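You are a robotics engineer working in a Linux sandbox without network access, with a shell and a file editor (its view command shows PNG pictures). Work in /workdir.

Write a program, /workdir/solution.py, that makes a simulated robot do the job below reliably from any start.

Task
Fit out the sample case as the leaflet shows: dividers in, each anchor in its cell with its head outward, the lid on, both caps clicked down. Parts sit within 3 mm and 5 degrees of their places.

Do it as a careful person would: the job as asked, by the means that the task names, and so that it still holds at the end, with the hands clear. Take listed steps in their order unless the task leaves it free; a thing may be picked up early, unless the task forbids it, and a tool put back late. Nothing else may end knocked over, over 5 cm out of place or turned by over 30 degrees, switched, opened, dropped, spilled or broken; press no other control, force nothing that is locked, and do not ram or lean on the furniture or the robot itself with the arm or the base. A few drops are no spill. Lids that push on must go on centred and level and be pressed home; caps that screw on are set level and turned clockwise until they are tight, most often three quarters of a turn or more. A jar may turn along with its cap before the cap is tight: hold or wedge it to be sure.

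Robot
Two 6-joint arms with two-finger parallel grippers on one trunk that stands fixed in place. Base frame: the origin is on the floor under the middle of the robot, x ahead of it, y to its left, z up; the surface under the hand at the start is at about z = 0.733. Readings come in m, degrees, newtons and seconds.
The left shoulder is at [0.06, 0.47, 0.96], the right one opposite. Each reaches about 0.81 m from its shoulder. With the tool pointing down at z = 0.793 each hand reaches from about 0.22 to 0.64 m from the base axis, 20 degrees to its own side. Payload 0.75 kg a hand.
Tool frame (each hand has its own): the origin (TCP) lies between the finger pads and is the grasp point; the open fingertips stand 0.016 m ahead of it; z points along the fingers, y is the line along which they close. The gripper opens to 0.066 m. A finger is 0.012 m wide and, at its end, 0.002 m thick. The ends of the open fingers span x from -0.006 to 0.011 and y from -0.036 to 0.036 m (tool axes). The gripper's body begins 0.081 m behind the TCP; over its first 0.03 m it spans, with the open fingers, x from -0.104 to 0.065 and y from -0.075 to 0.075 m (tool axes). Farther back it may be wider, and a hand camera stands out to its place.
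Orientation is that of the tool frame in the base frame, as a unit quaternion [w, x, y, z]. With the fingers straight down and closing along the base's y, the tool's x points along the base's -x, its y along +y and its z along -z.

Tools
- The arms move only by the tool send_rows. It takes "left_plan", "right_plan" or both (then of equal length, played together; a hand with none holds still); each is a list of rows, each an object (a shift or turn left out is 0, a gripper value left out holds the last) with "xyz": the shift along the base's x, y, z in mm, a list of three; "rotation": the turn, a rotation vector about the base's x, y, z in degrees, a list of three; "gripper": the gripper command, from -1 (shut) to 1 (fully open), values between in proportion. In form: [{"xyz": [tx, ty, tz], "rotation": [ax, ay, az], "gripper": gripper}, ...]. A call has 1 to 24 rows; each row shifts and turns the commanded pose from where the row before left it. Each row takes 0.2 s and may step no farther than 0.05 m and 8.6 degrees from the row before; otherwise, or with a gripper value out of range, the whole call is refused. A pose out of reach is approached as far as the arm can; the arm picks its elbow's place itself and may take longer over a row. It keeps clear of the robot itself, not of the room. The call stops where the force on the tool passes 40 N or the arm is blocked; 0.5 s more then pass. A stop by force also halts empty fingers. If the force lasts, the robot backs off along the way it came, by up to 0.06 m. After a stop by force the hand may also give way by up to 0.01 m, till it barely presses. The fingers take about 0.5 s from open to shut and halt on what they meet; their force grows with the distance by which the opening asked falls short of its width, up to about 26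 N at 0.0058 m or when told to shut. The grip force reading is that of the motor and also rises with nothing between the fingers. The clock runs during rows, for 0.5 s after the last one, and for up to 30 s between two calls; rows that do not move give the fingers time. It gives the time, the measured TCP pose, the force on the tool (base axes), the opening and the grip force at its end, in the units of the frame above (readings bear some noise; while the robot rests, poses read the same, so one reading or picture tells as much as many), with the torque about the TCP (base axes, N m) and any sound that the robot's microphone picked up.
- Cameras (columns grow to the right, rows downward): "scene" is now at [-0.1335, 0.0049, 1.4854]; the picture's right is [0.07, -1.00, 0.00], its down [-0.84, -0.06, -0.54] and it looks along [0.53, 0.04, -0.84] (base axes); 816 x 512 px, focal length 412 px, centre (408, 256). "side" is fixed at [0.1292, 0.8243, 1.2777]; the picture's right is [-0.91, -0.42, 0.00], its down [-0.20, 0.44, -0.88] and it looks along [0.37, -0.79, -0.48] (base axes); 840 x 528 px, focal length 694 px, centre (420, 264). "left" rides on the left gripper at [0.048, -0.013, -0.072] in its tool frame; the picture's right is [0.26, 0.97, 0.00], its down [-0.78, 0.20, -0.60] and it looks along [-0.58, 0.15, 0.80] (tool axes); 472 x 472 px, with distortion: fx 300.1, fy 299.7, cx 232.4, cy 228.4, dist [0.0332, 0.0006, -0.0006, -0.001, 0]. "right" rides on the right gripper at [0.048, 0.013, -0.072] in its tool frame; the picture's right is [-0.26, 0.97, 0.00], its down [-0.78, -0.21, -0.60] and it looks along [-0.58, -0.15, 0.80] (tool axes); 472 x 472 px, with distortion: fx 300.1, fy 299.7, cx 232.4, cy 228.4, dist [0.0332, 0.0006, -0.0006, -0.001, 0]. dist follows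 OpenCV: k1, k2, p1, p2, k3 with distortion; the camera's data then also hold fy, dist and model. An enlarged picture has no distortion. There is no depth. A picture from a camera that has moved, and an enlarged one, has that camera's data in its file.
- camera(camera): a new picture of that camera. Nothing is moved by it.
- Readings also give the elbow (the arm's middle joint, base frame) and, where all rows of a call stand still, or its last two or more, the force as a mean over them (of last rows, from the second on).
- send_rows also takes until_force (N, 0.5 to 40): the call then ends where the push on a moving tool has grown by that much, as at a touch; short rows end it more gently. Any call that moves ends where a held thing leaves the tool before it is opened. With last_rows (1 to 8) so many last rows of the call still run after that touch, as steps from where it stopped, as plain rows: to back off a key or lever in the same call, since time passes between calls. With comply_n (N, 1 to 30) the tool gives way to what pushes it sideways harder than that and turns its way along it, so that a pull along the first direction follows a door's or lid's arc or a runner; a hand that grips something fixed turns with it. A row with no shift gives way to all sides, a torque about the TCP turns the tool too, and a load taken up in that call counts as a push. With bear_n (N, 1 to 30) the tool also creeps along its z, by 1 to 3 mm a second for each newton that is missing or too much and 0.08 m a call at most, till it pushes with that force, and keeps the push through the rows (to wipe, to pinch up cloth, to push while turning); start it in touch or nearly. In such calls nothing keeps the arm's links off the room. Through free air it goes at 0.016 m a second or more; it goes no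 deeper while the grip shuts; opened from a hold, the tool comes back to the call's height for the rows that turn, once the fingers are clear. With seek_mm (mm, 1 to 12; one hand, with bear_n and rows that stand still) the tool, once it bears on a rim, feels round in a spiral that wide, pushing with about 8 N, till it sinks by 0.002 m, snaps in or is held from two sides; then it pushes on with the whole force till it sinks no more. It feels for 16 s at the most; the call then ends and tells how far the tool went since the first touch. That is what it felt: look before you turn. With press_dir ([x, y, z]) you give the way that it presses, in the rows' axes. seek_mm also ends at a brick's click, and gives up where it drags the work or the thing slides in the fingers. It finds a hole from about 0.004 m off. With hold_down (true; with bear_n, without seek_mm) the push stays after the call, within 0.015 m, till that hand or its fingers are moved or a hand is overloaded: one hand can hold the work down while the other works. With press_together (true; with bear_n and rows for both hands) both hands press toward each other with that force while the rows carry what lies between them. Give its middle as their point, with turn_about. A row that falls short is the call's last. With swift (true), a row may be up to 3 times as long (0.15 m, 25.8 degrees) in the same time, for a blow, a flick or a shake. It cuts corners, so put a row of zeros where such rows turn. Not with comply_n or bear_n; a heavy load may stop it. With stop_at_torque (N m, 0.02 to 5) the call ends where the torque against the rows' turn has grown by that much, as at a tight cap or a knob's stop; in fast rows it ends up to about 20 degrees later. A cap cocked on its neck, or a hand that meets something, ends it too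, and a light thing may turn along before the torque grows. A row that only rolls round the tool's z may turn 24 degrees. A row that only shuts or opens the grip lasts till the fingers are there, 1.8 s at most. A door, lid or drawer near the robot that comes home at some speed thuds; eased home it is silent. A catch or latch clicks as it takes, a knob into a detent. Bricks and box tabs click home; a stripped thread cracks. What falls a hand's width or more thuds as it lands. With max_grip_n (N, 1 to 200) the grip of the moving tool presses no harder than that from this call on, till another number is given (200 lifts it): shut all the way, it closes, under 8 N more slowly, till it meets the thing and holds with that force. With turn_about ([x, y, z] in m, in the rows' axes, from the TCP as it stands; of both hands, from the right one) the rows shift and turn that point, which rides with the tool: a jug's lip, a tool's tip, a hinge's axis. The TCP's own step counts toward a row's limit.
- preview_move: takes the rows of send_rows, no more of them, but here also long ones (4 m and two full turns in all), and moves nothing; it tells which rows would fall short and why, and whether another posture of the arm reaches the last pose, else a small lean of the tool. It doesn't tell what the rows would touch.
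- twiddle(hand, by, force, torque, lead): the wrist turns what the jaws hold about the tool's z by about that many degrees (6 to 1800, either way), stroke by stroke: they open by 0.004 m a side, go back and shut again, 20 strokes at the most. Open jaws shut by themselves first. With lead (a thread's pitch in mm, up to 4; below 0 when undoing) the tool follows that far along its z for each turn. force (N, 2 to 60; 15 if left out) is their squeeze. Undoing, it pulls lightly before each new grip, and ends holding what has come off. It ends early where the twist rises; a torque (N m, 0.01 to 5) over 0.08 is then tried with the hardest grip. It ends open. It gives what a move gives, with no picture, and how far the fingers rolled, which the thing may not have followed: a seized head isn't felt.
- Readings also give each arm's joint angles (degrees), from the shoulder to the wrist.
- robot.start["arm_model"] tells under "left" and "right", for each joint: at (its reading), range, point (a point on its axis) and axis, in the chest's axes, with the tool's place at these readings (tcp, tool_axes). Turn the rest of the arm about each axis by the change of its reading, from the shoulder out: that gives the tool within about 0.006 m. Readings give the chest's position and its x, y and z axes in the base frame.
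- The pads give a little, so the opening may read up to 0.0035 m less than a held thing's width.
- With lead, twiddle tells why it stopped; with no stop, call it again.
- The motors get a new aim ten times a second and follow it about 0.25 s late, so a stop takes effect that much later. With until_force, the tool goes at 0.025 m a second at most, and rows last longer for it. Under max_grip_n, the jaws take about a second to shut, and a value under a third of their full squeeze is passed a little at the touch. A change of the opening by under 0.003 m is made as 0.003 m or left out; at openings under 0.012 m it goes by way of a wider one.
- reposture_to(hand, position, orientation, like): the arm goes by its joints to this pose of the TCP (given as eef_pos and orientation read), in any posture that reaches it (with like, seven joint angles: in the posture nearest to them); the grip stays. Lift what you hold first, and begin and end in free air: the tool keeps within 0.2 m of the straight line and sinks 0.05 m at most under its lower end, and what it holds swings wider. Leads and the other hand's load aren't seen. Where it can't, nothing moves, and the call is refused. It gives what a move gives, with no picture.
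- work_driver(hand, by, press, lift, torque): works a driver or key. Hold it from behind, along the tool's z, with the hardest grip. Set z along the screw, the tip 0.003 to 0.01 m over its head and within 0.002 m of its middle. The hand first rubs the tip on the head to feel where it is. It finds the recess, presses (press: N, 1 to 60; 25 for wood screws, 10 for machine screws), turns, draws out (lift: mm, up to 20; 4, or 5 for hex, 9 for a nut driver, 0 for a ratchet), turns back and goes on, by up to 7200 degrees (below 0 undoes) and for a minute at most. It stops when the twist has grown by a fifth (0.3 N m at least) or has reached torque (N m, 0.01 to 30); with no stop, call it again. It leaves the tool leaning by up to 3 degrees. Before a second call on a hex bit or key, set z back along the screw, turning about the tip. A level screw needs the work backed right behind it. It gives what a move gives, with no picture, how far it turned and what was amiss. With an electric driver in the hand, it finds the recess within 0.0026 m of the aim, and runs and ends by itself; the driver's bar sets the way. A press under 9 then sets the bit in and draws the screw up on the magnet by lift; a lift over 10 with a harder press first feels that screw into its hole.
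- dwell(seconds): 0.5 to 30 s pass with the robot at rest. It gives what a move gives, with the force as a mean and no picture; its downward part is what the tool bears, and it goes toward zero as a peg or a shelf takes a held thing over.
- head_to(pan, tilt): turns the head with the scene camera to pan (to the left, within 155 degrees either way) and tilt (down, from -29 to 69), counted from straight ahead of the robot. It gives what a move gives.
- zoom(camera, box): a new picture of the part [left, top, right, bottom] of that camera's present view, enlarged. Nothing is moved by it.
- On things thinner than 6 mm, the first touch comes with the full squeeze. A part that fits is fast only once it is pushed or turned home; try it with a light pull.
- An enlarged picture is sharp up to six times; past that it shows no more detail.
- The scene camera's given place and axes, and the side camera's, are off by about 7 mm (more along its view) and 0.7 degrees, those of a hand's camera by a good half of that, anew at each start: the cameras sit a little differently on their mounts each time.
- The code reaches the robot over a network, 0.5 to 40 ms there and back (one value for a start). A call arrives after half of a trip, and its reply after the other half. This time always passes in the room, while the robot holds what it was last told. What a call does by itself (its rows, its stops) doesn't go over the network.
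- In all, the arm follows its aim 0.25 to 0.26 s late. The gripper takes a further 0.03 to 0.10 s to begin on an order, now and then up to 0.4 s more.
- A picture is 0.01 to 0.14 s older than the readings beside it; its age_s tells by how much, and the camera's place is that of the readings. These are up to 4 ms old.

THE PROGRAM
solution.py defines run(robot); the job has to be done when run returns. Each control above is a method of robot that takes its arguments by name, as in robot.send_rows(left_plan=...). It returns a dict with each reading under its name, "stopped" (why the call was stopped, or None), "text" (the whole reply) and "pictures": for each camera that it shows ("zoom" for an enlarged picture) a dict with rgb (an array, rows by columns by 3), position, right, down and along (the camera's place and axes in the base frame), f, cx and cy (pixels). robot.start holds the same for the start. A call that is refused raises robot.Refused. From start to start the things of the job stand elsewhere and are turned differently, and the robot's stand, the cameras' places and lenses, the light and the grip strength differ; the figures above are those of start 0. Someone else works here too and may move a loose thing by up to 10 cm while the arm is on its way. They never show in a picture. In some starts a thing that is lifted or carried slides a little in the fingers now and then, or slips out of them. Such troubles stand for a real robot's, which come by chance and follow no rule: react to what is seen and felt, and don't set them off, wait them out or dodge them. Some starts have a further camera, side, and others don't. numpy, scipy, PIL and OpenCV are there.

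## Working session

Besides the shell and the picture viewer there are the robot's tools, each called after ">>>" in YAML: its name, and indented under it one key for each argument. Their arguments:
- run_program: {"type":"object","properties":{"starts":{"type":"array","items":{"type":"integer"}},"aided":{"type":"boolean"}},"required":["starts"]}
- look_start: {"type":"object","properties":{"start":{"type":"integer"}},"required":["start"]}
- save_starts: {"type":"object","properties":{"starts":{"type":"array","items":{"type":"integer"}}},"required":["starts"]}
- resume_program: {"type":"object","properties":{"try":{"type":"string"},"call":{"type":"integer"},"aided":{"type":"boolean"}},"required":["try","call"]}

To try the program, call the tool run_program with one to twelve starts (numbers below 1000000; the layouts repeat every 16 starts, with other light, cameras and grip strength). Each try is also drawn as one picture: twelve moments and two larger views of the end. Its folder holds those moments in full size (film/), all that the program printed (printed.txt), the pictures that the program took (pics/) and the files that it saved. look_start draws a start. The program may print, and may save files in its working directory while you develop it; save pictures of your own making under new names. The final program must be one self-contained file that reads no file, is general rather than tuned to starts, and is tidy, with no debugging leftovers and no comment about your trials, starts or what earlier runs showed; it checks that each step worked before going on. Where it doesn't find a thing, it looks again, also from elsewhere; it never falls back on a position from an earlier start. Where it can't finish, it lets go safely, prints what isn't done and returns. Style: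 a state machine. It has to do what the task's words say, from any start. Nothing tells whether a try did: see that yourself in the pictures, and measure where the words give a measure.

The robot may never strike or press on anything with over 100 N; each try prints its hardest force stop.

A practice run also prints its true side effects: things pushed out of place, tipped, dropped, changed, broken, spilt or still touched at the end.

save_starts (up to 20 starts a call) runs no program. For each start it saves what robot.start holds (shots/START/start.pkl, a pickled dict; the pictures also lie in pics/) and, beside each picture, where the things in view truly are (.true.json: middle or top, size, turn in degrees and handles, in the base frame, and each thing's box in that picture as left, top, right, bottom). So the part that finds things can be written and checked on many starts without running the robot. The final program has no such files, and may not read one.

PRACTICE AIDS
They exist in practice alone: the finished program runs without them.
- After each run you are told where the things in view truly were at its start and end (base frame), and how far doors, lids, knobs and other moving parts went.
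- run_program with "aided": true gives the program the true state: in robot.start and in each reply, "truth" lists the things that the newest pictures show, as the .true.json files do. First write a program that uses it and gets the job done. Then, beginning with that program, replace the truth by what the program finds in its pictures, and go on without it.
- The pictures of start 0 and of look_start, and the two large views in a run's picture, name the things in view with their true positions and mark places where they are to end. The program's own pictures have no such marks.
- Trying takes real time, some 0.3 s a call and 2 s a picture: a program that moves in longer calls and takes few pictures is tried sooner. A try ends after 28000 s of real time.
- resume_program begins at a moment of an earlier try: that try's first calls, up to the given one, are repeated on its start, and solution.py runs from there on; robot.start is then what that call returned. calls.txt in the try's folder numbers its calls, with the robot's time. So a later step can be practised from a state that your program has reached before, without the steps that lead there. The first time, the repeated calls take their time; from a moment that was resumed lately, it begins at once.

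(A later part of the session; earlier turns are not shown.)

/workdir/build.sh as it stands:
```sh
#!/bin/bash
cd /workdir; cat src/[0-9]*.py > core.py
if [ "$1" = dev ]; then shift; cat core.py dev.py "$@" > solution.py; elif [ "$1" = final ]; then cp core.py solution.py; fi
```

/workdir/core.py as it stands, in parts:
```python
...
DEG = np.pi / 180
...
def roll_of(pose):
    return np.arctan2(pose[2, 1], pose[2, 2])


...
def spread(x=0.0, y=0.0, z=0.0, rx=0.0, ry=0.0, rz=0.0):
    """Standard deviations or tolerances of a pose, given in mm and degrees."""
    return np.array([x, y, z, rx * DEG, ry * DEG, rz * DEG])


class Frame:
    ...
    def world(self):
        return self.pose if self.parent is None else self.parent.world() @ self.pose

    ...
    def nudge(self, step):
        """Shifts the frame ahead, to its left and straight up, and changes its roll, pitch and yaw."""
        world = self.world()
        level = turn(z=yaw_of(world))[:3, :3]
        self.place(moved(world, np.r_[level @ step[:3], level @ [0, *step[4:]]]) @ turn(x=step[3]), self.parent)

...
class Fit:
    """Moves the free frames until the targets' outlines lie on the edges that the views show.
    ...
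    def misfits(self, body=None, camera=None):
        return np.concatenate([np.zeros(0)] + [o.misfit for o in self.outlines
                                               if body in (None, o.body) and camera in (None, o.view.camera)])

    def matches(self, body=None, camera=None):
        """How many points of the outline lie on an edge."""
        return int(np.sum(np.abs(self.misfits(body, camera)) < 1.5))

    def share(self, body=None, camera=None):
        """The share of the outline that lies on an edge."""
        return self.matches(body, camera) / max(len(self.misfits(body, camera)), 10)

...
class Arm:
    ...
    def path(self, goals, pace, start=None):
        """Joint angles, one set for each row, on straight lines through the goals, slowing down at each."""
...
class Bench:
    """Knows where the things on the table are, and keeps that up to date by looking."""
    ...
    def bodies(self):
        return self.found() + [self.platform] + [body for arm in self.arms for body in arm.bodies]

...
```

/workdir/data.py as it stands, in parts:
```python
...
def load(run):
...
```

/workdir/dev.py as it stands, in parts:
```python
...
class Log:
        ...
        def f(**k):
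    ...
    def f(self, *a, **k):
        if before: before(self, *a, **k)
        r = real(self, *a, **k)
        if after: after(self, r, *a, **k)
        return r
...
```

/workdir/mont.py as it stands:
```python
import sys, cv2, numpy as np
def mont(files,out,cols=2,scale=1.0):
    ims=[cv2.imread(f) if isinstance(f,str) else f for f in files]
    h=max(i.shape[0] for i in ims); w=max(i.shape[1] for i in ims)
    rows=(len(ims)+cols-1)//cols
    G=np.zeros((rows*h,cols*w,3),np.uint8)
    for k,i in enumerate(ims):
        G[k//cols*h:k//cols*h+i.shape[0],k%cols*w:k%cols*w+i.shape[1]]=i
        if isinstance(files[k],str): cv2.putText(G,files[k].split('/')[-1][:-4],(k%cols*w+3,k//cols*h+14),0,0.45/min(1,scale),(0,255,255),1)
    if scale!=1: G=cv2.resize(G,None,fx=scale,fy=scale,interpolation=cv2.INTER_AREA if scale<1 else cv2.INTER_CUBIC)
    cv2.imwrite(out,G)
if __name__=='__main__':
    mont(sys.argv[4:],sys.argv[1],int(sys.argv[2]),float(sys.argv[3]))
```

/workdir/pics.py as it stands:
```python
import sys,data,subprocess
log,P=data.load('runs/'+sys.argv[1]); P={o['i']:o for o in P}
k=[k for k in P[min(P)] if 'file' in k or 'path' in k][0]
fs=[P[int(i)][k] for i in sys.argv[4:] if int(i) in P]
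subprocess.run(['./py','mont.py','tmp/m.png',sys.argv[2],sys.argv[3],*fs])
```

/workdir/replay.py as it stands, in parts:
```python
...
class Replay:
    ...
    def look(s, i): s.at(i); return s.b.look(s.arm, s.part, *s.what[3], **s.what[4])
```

```bash
cd /workdir && grep -n "class Frame" -A48 src/*.py | cut -d- -f3- | head -90; grep -n "def roll_of" -A4 src/10_head.py; grep -n "hook" runs/034_start127/printed.txt | head -50
```

```text
src/10_head.py:109:class Frame:
    """A pose that is counted from a parent frame, or from the table if it has none."""

    def __init__(self, pose=None, parent=None):
        self.pose = np.eye(4) if pose is None else pose
        self.parent = parent

    def world(self):
        return self.pose if self.parent is None else self.parent.world() @ self.pose

    def place(self, world, parent=None):
        self.parent = parent
        self.pose = world if parent is None else inverse(parent.world()) @ world

    @contextlib.contextmanager
    def imagined_at(self, world):
        pose, parent = self.pose, self.parent
        self.place(world)
        yield
        self.pose, self.parent = pose, parent

    def level_axes(self):
        """Takes a small shift and turn in the frame's own axes to a step, as nudge takes it."""
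        world = self.world()
        axes = (turn(z=-yaw_of(world)) @ world)[:3, :3]
        return block_diag(axes, np.linalg.inv(np.column_stack([[1, 0, 0], axes[1], axes[2]])))

    def nudge(self, step):
        """Shifts the frame ahead, to its left and straight up, and changes its roll, pitch and yaw."""
        world = self.world()
        level = turn(z=yaw_of(world))[:3, :3]
        self.place(moved(world, np.r_[level @ step[:3], level @ [0, *step[4:]]]) @ turn(x=step[3]), self.parent)

    def lineage(self):
        return [self] + ([] if self.parent is None else self.parent.lineage())


79:def roll_of(pose):
80-    return np.arctan2(pose[2, 1], pose[2, 2])
81-
82-
83-def flat(pose):
37:  83  136 ASIDE gold hook anchor left [438. 254.  11.] [11. 25.] [550. 400.  11.] roll 1
40:  88  151 look l gold hook anchor 0.76 0.93 0.00 0.66 0.92 0.00 dh [-0.2  0.6  0.6 -0.3 -0.4  0.2]
43:  92  156 look l gold hook anchor 0.81 0.93 0.00 0.88 0.90 0.00 dh [ 0.5 -0.1  0.1 -0.   0.1 -0. ]
48:  98  167 look l gold hook anchor 0.84 0.95 0.00 0.99 1.00 0.00 dh [ 0.7 -0.2  0.2  0.3  0.2 -0.3] grip [ 0.2 -0.3 -0.3 -0.   0.1 -0. ]
50: 101  170 look l gold hook anchor 0.94 0.94 0.00 0.97 1.00 0.00 dh [0.3 0.6 0.1 0.1 0.  0. ] grip [ 0.2 -0.2 -0.2 -0.1  0.   0.1]
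54: 106  175 look l gold hook anchor 0.83 0.94 0.00 0.79 0.95 0.00 dh [-0.  -0.1 -0.3  0.   0.  -0.1]
55: 106  175 LAID gold hook anchor [ -1.6   4.8   7.1 -22.9  -3.2   1.4]
294: 470  625 SEAT gold hook anchor left [  5. -12.] roll -78
297: 474  634 look l gold hook anchor 0.88 0.93 0.00 0.80 0.93 0.00 dh [ 0.4 -0.3  1.4  0.3 -0.1 -0.1]
301: 479  639 look l gold hook anchor 0.85 0.95 0.00 0.81 0.98 0.00 dh [ 0.   0.2 -0.1 -0.1  0.1 -0.1]
306: 487  654 look l gold hook anchor 0.83 0.94 0.93 0.23 0.65 0.93 dh [ 0.2  0.  -1.  -0.2  0.5  0.2] grip [-0.2 -0.4  0.1 -0.   0.2 -0.2]
308: 491  661 look l gold hook anchor 0.78 0.94 0.94 0.38 0.94 0.80 dh [ 0.2 -0.2  0.3  0.1  0.2 -0.1] grip [ 0.2 -0.9 -0.5 -0.1 -0.  -0.3]
309: 494  661 look l gold hook anchor 0.79 0.94 0.93 0.48 0.94 0.79 dh [ 0.1  0.1  0.  -0.   0.   0. ] grip [ 0.3 -1.1  0.  -0.6  0.6 -0.1]
313: 500  676 look l gold hook anchor 0.78 0.95 0.94 0.65 1.00 0.78 dh [-0.2  0.1 -0.4  0.  -0.1  0. ] grip [ 0.5 -1.4  0.2 -1.3  1.7  0.4]
315: 504  679 look l gold hook anchor 0.81 0.95 0.94 0.80 0.98 0.95 dh [-0.1  0.   0.1  0.  -0.1  0.1] grip [ 0.4 -1.7 -0.7 -2.   0.4  0.8]
318: 509  685 look l gold hook anchor 0.89 0.94 0.94 0.86 0.90 1.00 dh [ 0.  -0.3  0.2  0.   0.1 -0. ]
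319: 509  685 SEATED gold hook anchor [ 1.2  3.  -0.1  1.2  5.5  0.1] true [-0.1  3.8 -0.3] roll -98
432: 674  898 ASIDE silver hook anchor left [485. 267.  11.] [ 6. 30.] [460. 270.  11.] roll 0
435: 678  908 look l silver hook anchor 0.88 0.92 0.00 0.93 0.72 0.00 dh [0.3 0.1 0.2 0.1 0.4 0. ]
437: 681  911 look l silver hook anchor 0.73 0.94 0.00 0.70 0.00 0.00 dh [-0.3 -0.1 -0.   0.1  0.1 -0. ]
442: 687  921 look l silver hook anchor 0.79 0.93 0.00 0.69 0.93 0.00 dh [ 0.5 -0.6  0.1  0.  -0.1 -0. ] grip [ 0.2  0.2 -0.2 -0.2  0.1  0.2]
444: 690  924 look l silver hook anchor 0.75 0.92 0.00 0.70 0.72 0.00 dh [ 0.   0.1 -0.2  0.  -0.  -0.1] grip [ 0.2  0.3  0.  -0.1  0.2  0.1]
448: 695  930 look l silver hook anchor 0.85 0.93 0.00 0.84 0.90 0.00 dh [-0.3 -0.6  0.5  0.1 -0.1 -0.2]
449: 695  930 LAID silver hook anchor [-0.5  0.3  0.5 -2.9 -0.2  0.2]
450: 695  930 SEAT silver hook anchor left [  5. -32.] roll -58
453: 700  942 look l silver hook anchor 0.81 0.93 0.00 0.80 0.81 0.00 dh [-0.4  1.3 -0.5 -0.2 -0.2 -0. ]
458: 706  950 look l silver hook anchor 0.77 0.93 0.00 0.75 0.00 0.00 dh [-0.   0.1  0.1 -0.1 -0.1  0.1]
463: 713  960 look l silver hook anchor 0.90 0.94 0.95 0.75 0.70 0.91 dh [ 0.3 -0.4  0.  -0.  -0.   0.2] grip [-0.5 -0.5  0.1 -0.1 -0.1  0.1]
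465: 717  965 look l silver hook anchor 0.86 0.95 0.96 0.76 1.00 0.93 dh [ 0.1  0.  -0.   0.1 -0.  -0. ] grip [-0.5 -0.6  0.1 -0.1 -0.3  0.3]
466: 720  965 look l silver hook anchor 0.86 0.95 0.96 0.75 1.00 0.92 dh [ 0. -0. -0.  0. -0. -0.] grip [-0.5 -0.6  0.1 -0.2 -0.3  0.3]
471: 727  977 look l silver hook anchor 0.80 0.95 0.96 0.79 0.90 0.97 dh [-0.2  0.1  0.   0.  -0.1  0.1] grip [-0.4 -0.6  0.  -0.2 -0.2  0.3]
474: 732  982 look l silver hook anchor 0.87 0.94 0.97 0.89 0.94 0.84 dh [ 0.5 -0.5  0.3  0.1  0.3 -0.1]
475: 732  982 SEATED silver hook anchor [-0.2 -1.1 -0.  -0.2 -1.2  0. ] true [ 0.2 -0.8  0.7] roll -89
890:Not done: gold hook anchor (off its place).
```

```bash
cd /workdir && cat > tmp/t45.py <<'E'
import sys,re,glob; sys.path.insert(0,'/workdir')
from replay import *
def ext(log,j,nm):
    while True:
        T={x['name']:x for x in log[j][2].get('truth') or []}
        if nm in T and log[j][0] in('zoom','start'): return round(1000*np.diff(T[nm]['foot_top_z'])[0])
        j-=1
d=sys.argv[1]; R=Replay(d)
for l in open(d+'/printed.txt'):
    m=re.match(r' *(\d+) +\d+ look . (%s anchor)'%sys.argv[2],l)
    if not m: continue
    i=int(m[1]); got={}
    real=Bench.refit
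    def spy(s,part,frame,views,*a):
        got.setdefault('v',(views,part.pose,frame.pose,frame)); return real(s,part,frame,views,*a)
    Bench.refit=spy
    try: R.look(i)
    except Setback: pass
    Bench.refit=real
    views,pose,fp,frame=got['v']; a=R.part; est=roll_of(a.world())/DEG; frame.pose=fp; out=[]
    for d_ in (-30,-15,0,15,30):
        a.pose=pose; a.nudge(spread(rx=d_))
        for reach in (5,3): f=Fit(views,[a],R.b.bodies(),{a:spread(3,.4,3,10,4,.5) if R.arm.held else spread(3,3,0,10,0,3)},reach)
        out.append('%.0f:%.2f(%d/%d)'%(roll_of(a.world())/DEG,f.share(),f.matches(camera=R.arm.camera),len(f.misfits(camera=R.arm.camera))))
    print(i,'held' if R.arm.held else '    ','ext',ext(R.log,i,a.name),'est %.0f'%est,*out)
E
./build.sh; time ./py tmp/t45.py runs/034_start127 "gold hook"; ./py tmp/t45.py runs/034_start132 "silver hook"; ./py pics.py 034_start127 3 1 472 477 485 486 487 502
```

```text
88      ext 32 est 1 -20:0.63(78/160) 0:0.77(104/163) 1:0.78(107/163) 2:0.78(107/164) 19:0.62(92/170)
92      ext 32 est 1 -22:0.69(146/216) 1:0.89(198/224) 1:0.88(197/224) 1:0.88(196/223) 10:0.76(164/220)
98 held ext 46 est -54 -83:0.77(98/139) -56:0.99(141/142) -54:1.00(141/142) -52:0.99(145/147) -24:0.77(100/144)
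101 held ext 45 est -54 -88:0.78(97/136) -57:0.96(133/141) -55:0.97(139/145) -51:0.96(135/142) -19:0.75(102/152)
106      ext 41 est -78 -90:0.90(116/137) -68:0.86(110/137) -53:0.82(104/135) -37:0.86(111/134) -25:0.82(103/140)
474      ext 41 est -100 -100:0.85(158/197) -100:0.85(157/197) -100:0.85(161/200) -59:0.69(144/202) -46:0.69(136/196)
479      ext 41 est -101 -131:0.73(157/230) -102:0.84(180/223) -101:0.84(181/222) -100:0.84(182/223) -72:0.74(158/219)
487 held ext 47 est -114 -144:0.36(13/100) -116:0.55(23/102) -112:0.49(21/101) -104:0.42(19/103) -88:0.38(16/104)
491 held ext 45 est -114 -135:0.39(49/157) -118:0.69(81/149) -114:0.63(64/147) -98:0.48(41/127) -91:0.45(38/133)
494 held ext 45 est -115 -143:0.52(74/155) -118:0.76(101/151) -118:0.77(106/151) -117:0.70(92/153) -91:0.53(61/137)
500 held ext 44 est -115 -124:0.68(91/158) -119:0.83(113/148) -119:0.85(117/150) -109:0.62(83/149) -84:0.57(80/146)
504 held ext 43 est -116 -143:0.59(94/158) -119:0.88(125/151) -118:0.87(129/158) -117:0.86(128/159) -90:0.59(86/146)
509      ext 41 est -98 -99:0.87(162/191) -99:0.89(168/194) -98:0.90(167/191) -80:0.71(127/193) -60:0.70(130/198)
718      ext 32 est 0 -25:0.79(131/156) -0:0.86(140/157) 0:0.86(140/158) 2:0.87(141/161) 31:0.82(135/165)
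723      ext 32 est -0 -27:0.65(126/199) -5:0.74(152/201) -0:0.76(163/208) 7:0.72(148/204) 28:0.65(132/207)
729 held ext 45 est -55 -81:0.76(93/114) -55:0.96(117/124) -55:0.96(113/121) -45:0.83(100/126) -39:0.80(100/131)
732 held ext 46 est -55 -81:0.56(54/112) -55:0.78(79/124) -55:0.78(79/124) -49:0.71(79/126) -41:0.68(72/128)
737      ext 43 est -59 -71:0.76(120/186) -70:0.75(119/182) -60:0.72(108/185) -58:0.69(107/187) -29:0.38(81/193)
741      ext 39 est -59 -93:0.80(144/152) -76:0.81(142/149) -58:0.82(138/141) -46:0.80(136/143) -31:0.76(133/150)
744      ext 39 est -84 -93:0.88(144/147) -75:0.86(135/144) -58:0.86(132/137) -44:0.81(130/142) -30:0.80(128/144)
748      ext 38 est -86 -113:0.71(134/189) -93:0.88(160/182) -88:0.86(161/187) -73:0.72(137/190) -56:0.72(133/186)
751      ext 38 est -87 -114:0.73(140/191) -95:0.85(153/181) -88:0.85(164/192) -75:0.78(143/184) -57:0.70(131/188)
759 held ext 43 est -119 -149:0.70(57/87) -130:0.81(61/82) -120:0.81(60/81) -108:0.80(65/80) -90:0.69(59/83)
763 held ext 45 est -119 -145:0.68(71/117) -124:0.77(77/116) -122:0.81(82/116) -119:0.80(77/113) -87:0.62(67/112)
766 held ext 45 est -119 -149:0.67(72/120) -126:0.80(79/119) -119:0.80(77/111) -119:0.81(79/113) -88:0.62(71/114)
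770 held ext 46 est -119 -150:0.73(92/120) -123:0.96(116/120) -122:0.96(113/117) -108:0.84(101/115) -88:0.73(101/118)
775      ext 41 est -96 -117:0.77(125/146) -101:0.86(128/147) -100:0.86(126/146) -76:0.75(127/146) -64:0.70(119/148)
real	0m38.316s
user	0m37.337s
sys	0m0.219s
```

View /workdir/tmp/m.png

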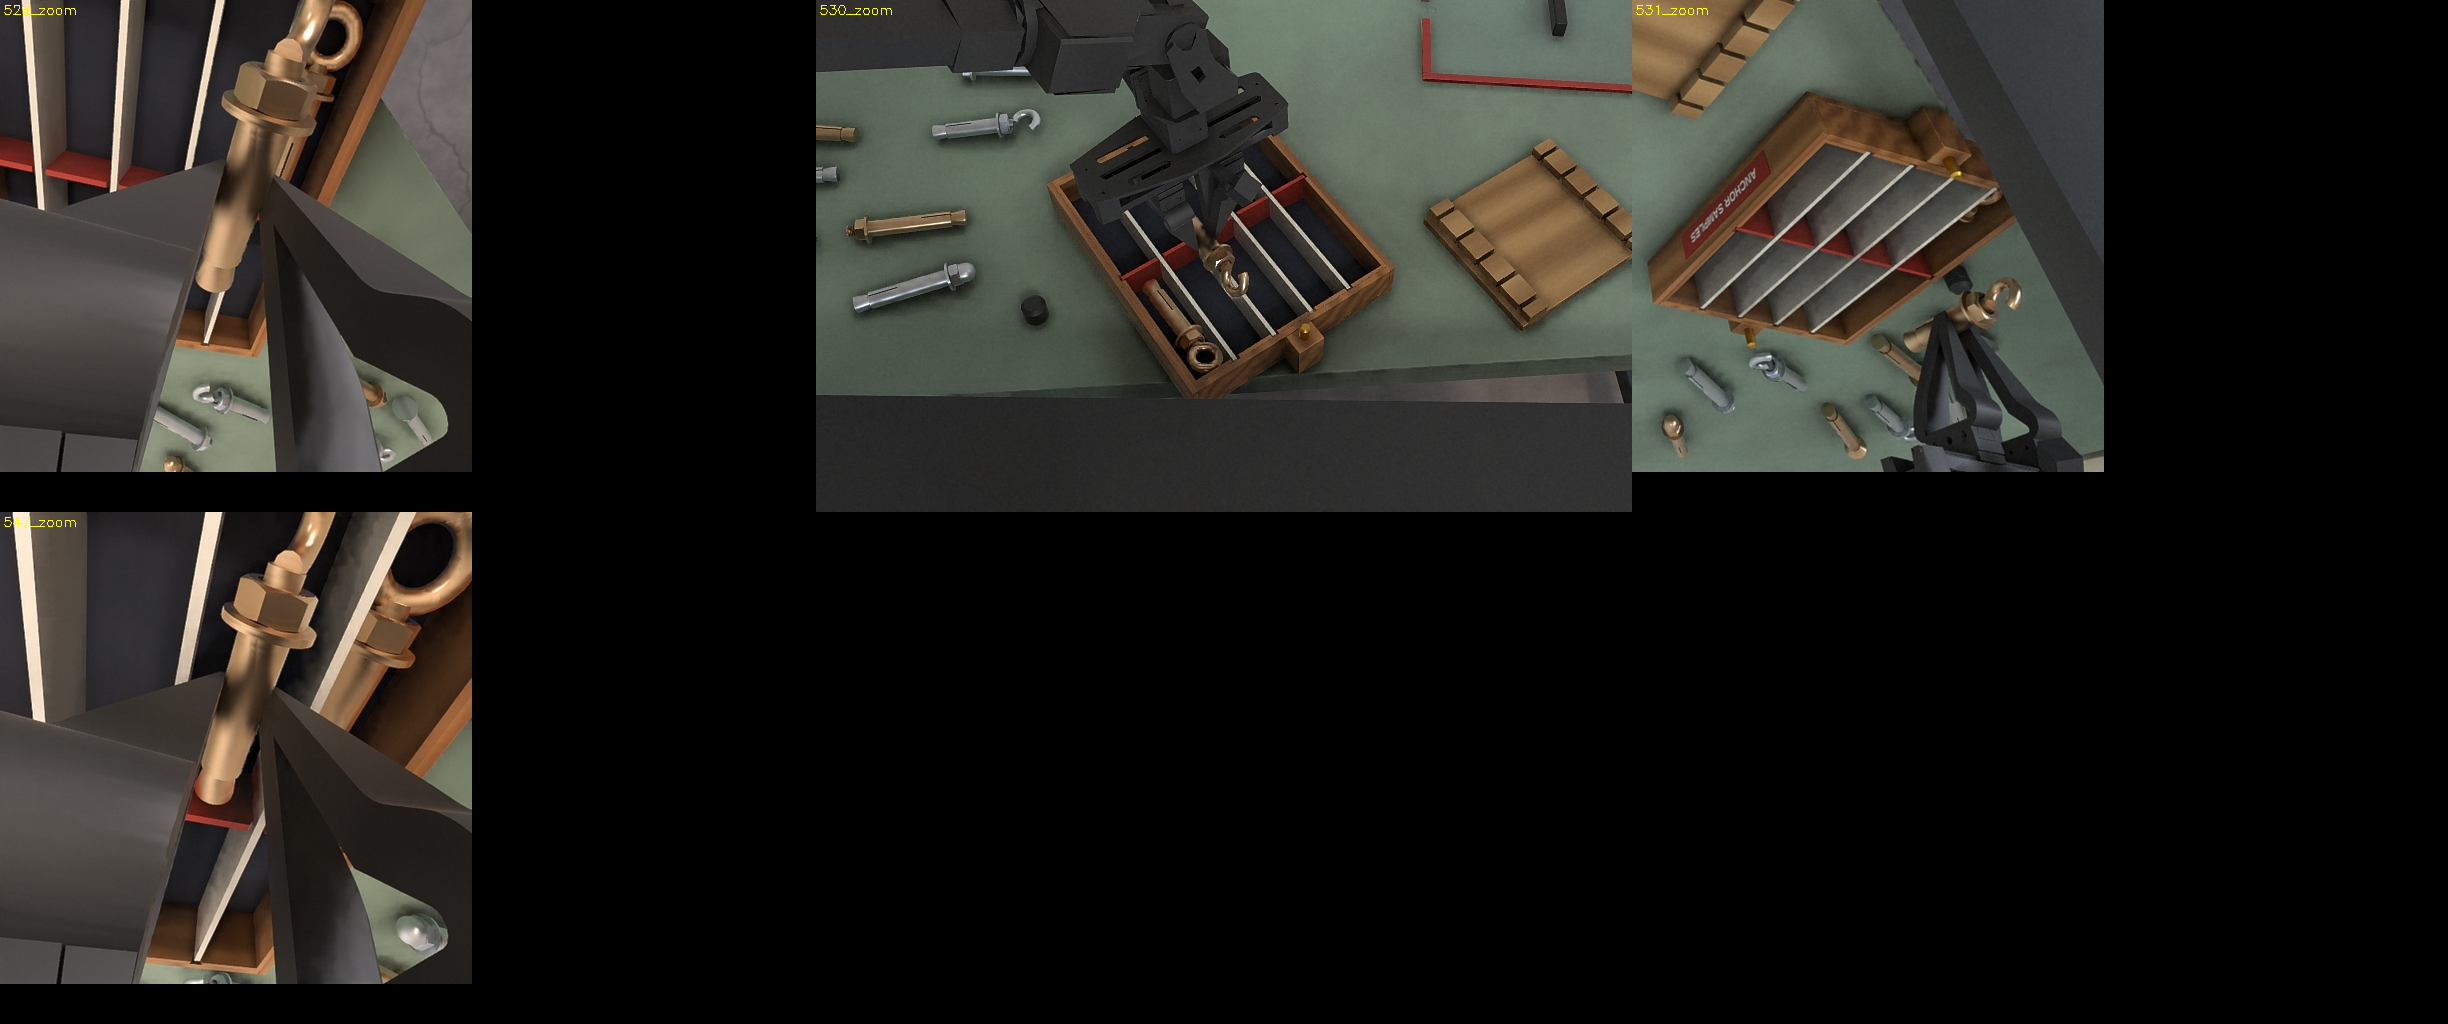

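View /workdir/start0/pics/000_scene.png

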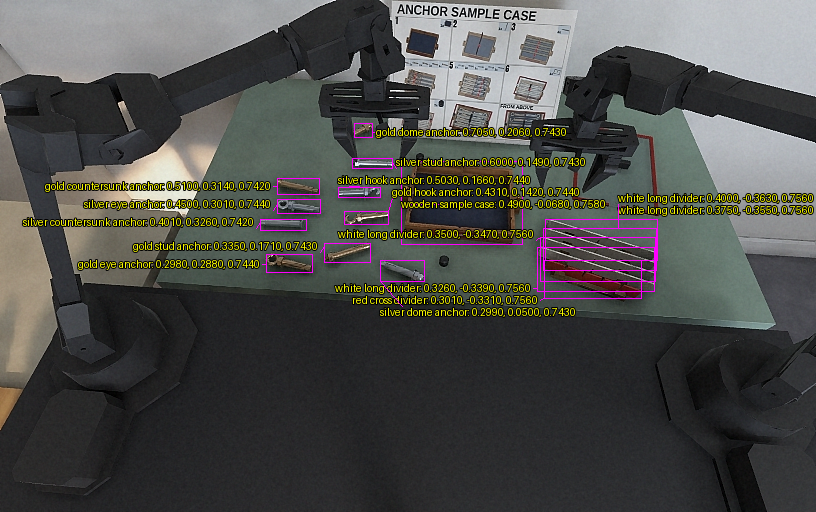

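```bash
cd /workdir && ls runs | tr '\n' ' '; cat tmp/t30.py; for r in $(ls -d runs/02* runs/03[0-3]*); do grep -H "SEATED.*hook" $r/printed.txt | cut -c6-150; done | head -50
```

```text
002_start0 003_start0 004_start0 005_start0 006_start0 007_start0 007_start1 007_start2 007_start3 007_start4 007_start5 007_start6 007_start7 008_start10 008_start11 008_start12 008_start13 008_start14 008_start15 008_start8 008_start9 009_start10 010_start10 010_start15 010_start3 010_start9 011_start10 011_start3 012_start1 012_start3 013_start3 014_start3 015_start3 016_start3 017_start3 018_start3 019_start1 019_start3 019_start5 019_start6 020_start1 020_start3 020_start5 020_start6 022_start0 022_start2 022_start3 022_start5 022_start7 022_start9 023_start10 023_start3 023_start4 023_start8 024_start1 024_start11 024_start3 024_start4 024_start6 024_start7 024_start8 024_start9 025_start112 025_start113 025_start114 025_start115 025_start116 025_start117 025_start118 025_start119 025_start120 025_start121 025_start122 025_start123 026_start123 027_start123 028_start123 029_start123 030_start123 031_start123 032_start123 033_start123 034_start124 034_start125 034_start126 034_start127 034_start128 034_start129 034_start130 034_start131 034_start132 034_start133 034_start134 034_start135 035_start128 036_start128 037_start128 038_start128 039_start128 import pickle,sys,numpy as np
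from core import *
log=pickle.load(open(f'runs/{sys.argv[1]}/log.pkl','rb'))
a=int(sys.argv[2])
def tpose(t): return shift(*np.array(t['centre']) * 1000) @ turn(z=t['yaw'] * DEG)
t=0;last=None
for i,(n,k,o) in enumerate(log):
    t=o.get('time',t)
    if i<a: continue
    if o.get('heard'): print(i,int(t),'HEARD',o['heard'])
    T={x['name']:x for x in o.get('truth') or []}
    if 'wooden sample case' in T and o.get('pictures'):
        C=tpose(T['wooden sample case'])
        s=[]
        for m in ('gold','silver'):
            for h in CELL_Y:
                nm=f'{m} {h} anchor'
                s.append('%2d'%round((inverse(C)@tpose(T[nm]))[1,3]-CELL_Y[h]) if nm in T else ' .')
        s=' '.join(s)+' case %s %s'%(T['wooden sample case']['centre'],T['wooden sample case']['yaw'])
        if s!=last and k.get('camera')=='scene': print(i,int(t),k.get('camera'),s); last=s
022_start0/printed.txt: 591  750 SEATED gold hook anchor [-0.5 -0.3 -0.  -0.5 -1.1 -0. ] true [-1.3 -0.2 -0.1]
022_start0/printed.txt: 780 1001 SEATED silver hook anchor [0.  0.4 0.4 0.  0.4 0.4] true [ 0.8  0.2 -0.1]
022_start2/printed.txt: 528  684 SEATED gold hook anchor [-0.6 -2.6  0.4 -0.6 -3.2  0.4] true [-1.8 -3.1 -0.1]
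022_start2/printed.txt: 750  995 SEATED silver hook anchor [ 0.5  0.7 -0.   0.5  3.1 -0. ] true [ 1.1  2.2 -0.1]
022_start3/printed.txt: 551  671 SEATED gold hook anchor [ 0.5 -2.5  0.   0.5 -2.7  0. ] true [ 0.4 -2.2 -0.1]
022_start3/printed.txt: 744  926 SEATED silver hook anchor [0.2 0.9 0.  0.1 4.3 0. ] true [ 0.4  2.2 -0.1]
022_start5/printed.txt: 504  611 SEATED gold hook anchor [ 0.6 -0.2  0.4  0.6  0.2  0.4] true [ 1.  -0.2 -0.1]
022_start5/printed.txt: 653  809 SEATED silver hook anchor [0.1 0.3 0.  0.1 0.5 0. ] true [ 1.  -0.8 -0.1]
022_start9/printed.txt: 504  620 SEATED gold hook anchor [ 0.9 -1.4 -0.   0.9 -1.7 -0. ] true [ 0.4 -2.  -0.1]
024_start1/printed.txt: 533  669 SEATED gold hook anchor [ 1.2 -2.  -0.   1.2 -3.  -0. ] true [ 0.4 -3.2 -0.1]
024_start1/printed.txt: 729  923 SEATED silver hook anchor [-0.5  2.6  0.  -0.5  3.6  0. ] true [ 0.4  2.2 -0.1]
024_start11/printed.txt: 507  645 SEATED gold hook anchor [-0. -2. -0.  0. -3. -0.] true [-0.  -2.2  0.9]
024_start11/printed.txt: 712  901 SEATED silver hook anchor [1.1 2.6 0.  1.1 3.7 0. ] true [1.  3.2 0.9]
024_start4/printed.txt: 481  627 SEATED gold hook anchor [ 0.3 -0.5 -0.   0.3 -4.  -0. ] true [-0.  -2.2 -0.1]
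024_start4/printed.txt: 716  947 SEATED silver hook anchor [-0.2 -0.7  0.  -0.2 -0.6  0. ] true [ 0.  -0.8 -0.1]
024_start6/printed.txt: 470  576 SEATED gold hook anchor [-0.6 -8.4 -0.  -0.4 -1.4 -0. ] true [-1.2 -5.2 -0.1]
024_start6/printed.txt: 625  776 SEATED silver hook anchor [-0.6  1.8  0.  -0.6  3.8  0. ] true [ 0.5  2.6 -0.1]
024_start7/printed.txt: 527  669 SEATED gold hook anchor [ 0.8 -1.6  0.   0.9 -4.   0. ] true [ 0.6 -2.4 -0.1]
024_start7/printed.txt: 707  910 SEATED silver hook anchor [ 0.1 -0.3  0.   0.1 -0.5  0. ] true [ 0.4 -0.5 -0.1]
024_start8/printed.txt: 469  575 SEATED gold hook anchor [ 0.  -1.6 -0.   0.1 -3.2 -0. ] true [-0.1 -3.2 -0.1]
024_start8/printed.txt: 638  787 SEATED silver hook anchor [0.6 1.8 0.  0.6 3.3 0. ] true [ 1.1  2.8 -0.1]
024_start9/printed.txt: 459  576 SEATED gold hook anchor [-0.3 -2.6 -0.  -0.3 -2.9 -0. ] true [-0.9 -3.2 -0.1]
024_start9/printed.txt: 623  790 SEATED silver hook anchor [ 0.  -0.3 -0.   0.  -0.4 -0. ] true [ 0.6 -1.6 -0.1]
025_start112/printed.txt: 526  671 SEATED gold hook anchor [ 0.1 -1.8  0.1  0.1 -4.  -0.1] true [-0.2 -2.7  0.7] roll -87
025_start112/printed.txt: 731  933 SEATED silver hook anchor [-0.1  2.1  0.1 -0.1  4.8 -0.1] true [0.7 2.8 0.7] roll -90
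025_start113/printed.txt: 498  672 SEATED gold hook anchor [-0.7 -2.2  0.  -0.7 -4.2 -0. ] true [-1.5 -3.8 -0.3] roll -84
025_start113/printed.txt: 716  982 SEATED silver hook anchor [-0.4  1.7  0.1 -0.5  4.  -0.1] true [0.3 2.8 0.7] roll -90
025_start114/printed.txt: 639  796 SEATED gold hook anchor [ 0.1 -2.9  0.   0.1 -6.1 -0. ] true [-1.2 -4.4 -0.3] roll -81
025_start114/printed.txt: 900 1139 SEATED silver hook anchor [ 0.1  1.3  0.1  0.1  3.6 -0.1] true [-0.4  2.8  0.7] roll -89
025_start115/printed.txt: 502  631 SEATED gold hook anchor [-0.3 -2.   0.  -0.2 -3.9 -0. ] true [-0.5 -3.8 -0.3] roll -84
025_start115/printed.txt: 684  888 SEATED silver hook anchor [-0.8  2.5  0.1 -0.8  4.9 -0.1] true [-0.7  2.8 -0.3] roll -89
025_start116/printed.txt:1619 2357 SEATED gold hook anchor [ 0.2 -2.4  0.   0.2 -4.1 -0. ] true [ 0.  -2.8  0.7] roll -80
025_start116/printed.txt:1838 2660 SEATED silver hook anchor [ 0.8  1.8  0.   0.8  3.4 -0. ] true [1.  1.8 0.7] roll -81
025_start117/printed.txt: 581  728 SEATED gold hook anchor [ 0.  -1.2  0.1  0.  -2.9 -0.1] true [ 0.2 -1.9  0.7] roll -89
025_start117/printed.txt: 778 1020 SEATED silver hook anchor [-0.1  2.2  0.1 -0.1  4.5 -0.1] true [0.4 2.9 0.7] roll -90
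025_start118/printed.txt: 550  726 SEATED gold hook anchor [ 0.2 -1.9  0.   0.2 -3.7 -0. ] true [-1.3 -2.8 -0.3] roll -82
025_start118/printed.txt: 753  996 SEATED silver hook anchor [ 0.6  1.5  0.   0.6  3.8 -0. ] true [0.6 3.1 0.7] roll -82
025_start119/printed.txt: 551  702 SEATED gold hook anchor [ 0.4 -1.6  0.1  0.4 -4.  -0.1] true [-0.3 -2.9  0.7] roll -90
025_start119/printed.txt: 780 1024 SEATED silver hook anchor [-0.3  2.2  0.1 -0.3  4.3 -0.1] true [-0.4  3.2  0.7] roll -89
025_start120/printed.txt: 500  629 SEATED gold hook anchor [ 0.3 -1.2  0.   0.3 -3.8 -0. ] true [-0.2 -2.7  0.7] roll -77
025_start120/printed.txt: 711  915 SEATED silver hook anchor [-0.8  1.7  0.  -0.8  4.1 -0. ] true [-0.3  2.7  0.7] roll -84
025_start121/printed.txt: 516  654 SEATED gold hook anchor [ 0.4 -2.   0.   0.4 -3.8 -0. ] true [ 0.7 -2.9  0.7] roll -85
025_start121/printed.txt: 726  957 SEATED silver hook anchor [-0.8  1.3  0.1 -0.8  3.4 -0.1] true [0.1 2.  0.7] roll -89
025_start122/printed.txt: 717  955 SEATED gold hook anchor [-0.1 -1.9  0.  -0.1 -3.8 -0. ] true [-0.9 -2.8 -0.3] roll -84
025_start122/printed.txt: 919 1238 SEATED silver hook anchor [ 0.1  2.   0.1  0.1  4.  -0.1] true [0.4 2.9 0.7] roll -89
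025_start123/printed.txt: 496  674 SEATED gold hook anchor [-0.3 -1.5 -0.  -0.3 -4.1  0. ] true [-0.5 -3.8  0.7] roll -75
025_start123/printed.txt: 694  971 SEATED silver hook anchor [ 0.7  2.3  0.1  0.7  4.4 -0.1] true [2.  2.8 0.7] roll -90
```

```bash
cd /workdir && cat > tmp/t46.py <<'E'
import pickle,sys,glob,re,numpy as np
for d in sorted(glob.glob('runs/02[24]*')):
    try: log=pickle.load(open(d+'/log.pkl','rb'))
    except Exception: continue
    ev=[(int(m[1]),m[2]) for l in open(d+'/printed.txt') for m in [re.match(r' *(\d+) +\d+ ((?:SEAT|SEATED|ASIDE|ROLLED|CLICKED|CENT\w+) \w+ \w*)',l)] if m]
    for nm in('gold hook anchor','silver hook anchor'):
        s=[i for i,e in ev if e=='SEATED '+nm[:-7]]
        if not s: continue
        out=[];last=None
        for j in range(s[0]-3,len(log)):
            T={x['name']:x for x in log[j][2].get('truth') or []}
            if nm in T and log[j][0]=='zoom':
                e=round(1000*np.diff(T[nm]['foot_top_z'])[0])
                if last is None or abs(e-last)>2: out.append('%d:%d[%s]'%(j,e,[x for i,x in ev if i<=j][-1])); last=e
        if out and ':3' in out[0] and int(out[0].split(':')[1][:2])<35: print(d[5:],nm[:4],len(log),ev[-1],*out[:4])
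E
./py tmp/t46.py; grep -h "SEAT .*hook" runs/025_start11[2-5]/printed.txt runs/024_start[14]/printed.txt
```

```text
022_start0 gold 1518 (1515, 'CLICKED first cap') 589:32[SEAT gold hook] 638:38[SEAT gold stud] 924:43[SEATED silver countersunk] 1023:35[ROLLED silver stud]
022_start0 silv 1518 (1515, 'CLICKED first cap') 778:32[SEAT silver hook] 814:38[SEAT silver dome] 1130:32[ROLLED silver eye] 1340:40[SEAT lid right]
022_start5 gold 892 (867, 'ROLLED silver eye') 502:32[SEAT gold hook] 531:39[SEAT gold dome] 684:36[SEAT silver dome] 787:44[SEATED silver countersunk]
022_start5 silv 892 (867, 'ROLLED silver eye') 651:32[SEAT silver hook] 723:39[SEAT silver stud]
022_start9 gold 771 (602, 'SEAT silver eye') 502:34[SEAT gold hook] 504:38[SEAT gold dome] 640:41[SEAT silver eye] 675:35[SEAT silver eye]
024_start4 silv 1739 (1370, 'SEAT lid right') 714:32[SEAT silver hook] 747:38[SEAT silver dome] 937:33[SEATED silver countersunk] 984:39[SEATED silver countersunk]
024_start7 silv 1438 (1430, 'CLICKED second cap') 705:32[SEAT silver hook] 739:37[SEAT silver dome] 741:33[SEAT silver stud] 745:39[SEAT silver stud]
024_start9 silv 1590 (1582, 'CLICKED second cap') 621:32[SEAT silver hook] 654:40[SEAT silver dome] 864:44[SEATED silver countersunk] 1087:41[SEATED silver countersunk]
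 492  629 SEAT gold hook anchor left [ 5. 13.] roll -88
 696  883 SEAT silver hook anchor left [14.  2.] roll -77
 464  628 SEAT gold hook anchor left [ 3. 25.] roll -50
 672  911 SEAT silver hook anchor left [14. -2.] roll -73
 603  738 SEAT gold hook anchor left [-14.  -3.] roll -78
 860 1085 SEAT silver hook anchor left [5. 3.] roll -78
 460  582 SEAT gold hook anchor left [ -5. -10.] roll -85
 653  846 SEAT silver hook anchor left [14. 10.] roll -85
 494  626 SEAT gold hook anchor left [0. 0.]
 693  874 SEAT silver hook anchor left [9. 0.]
 450  580 SEAT gold hook anchor left [9. 0.]
 674  890 SEAT silver hook anchor left [9. 0.]
```

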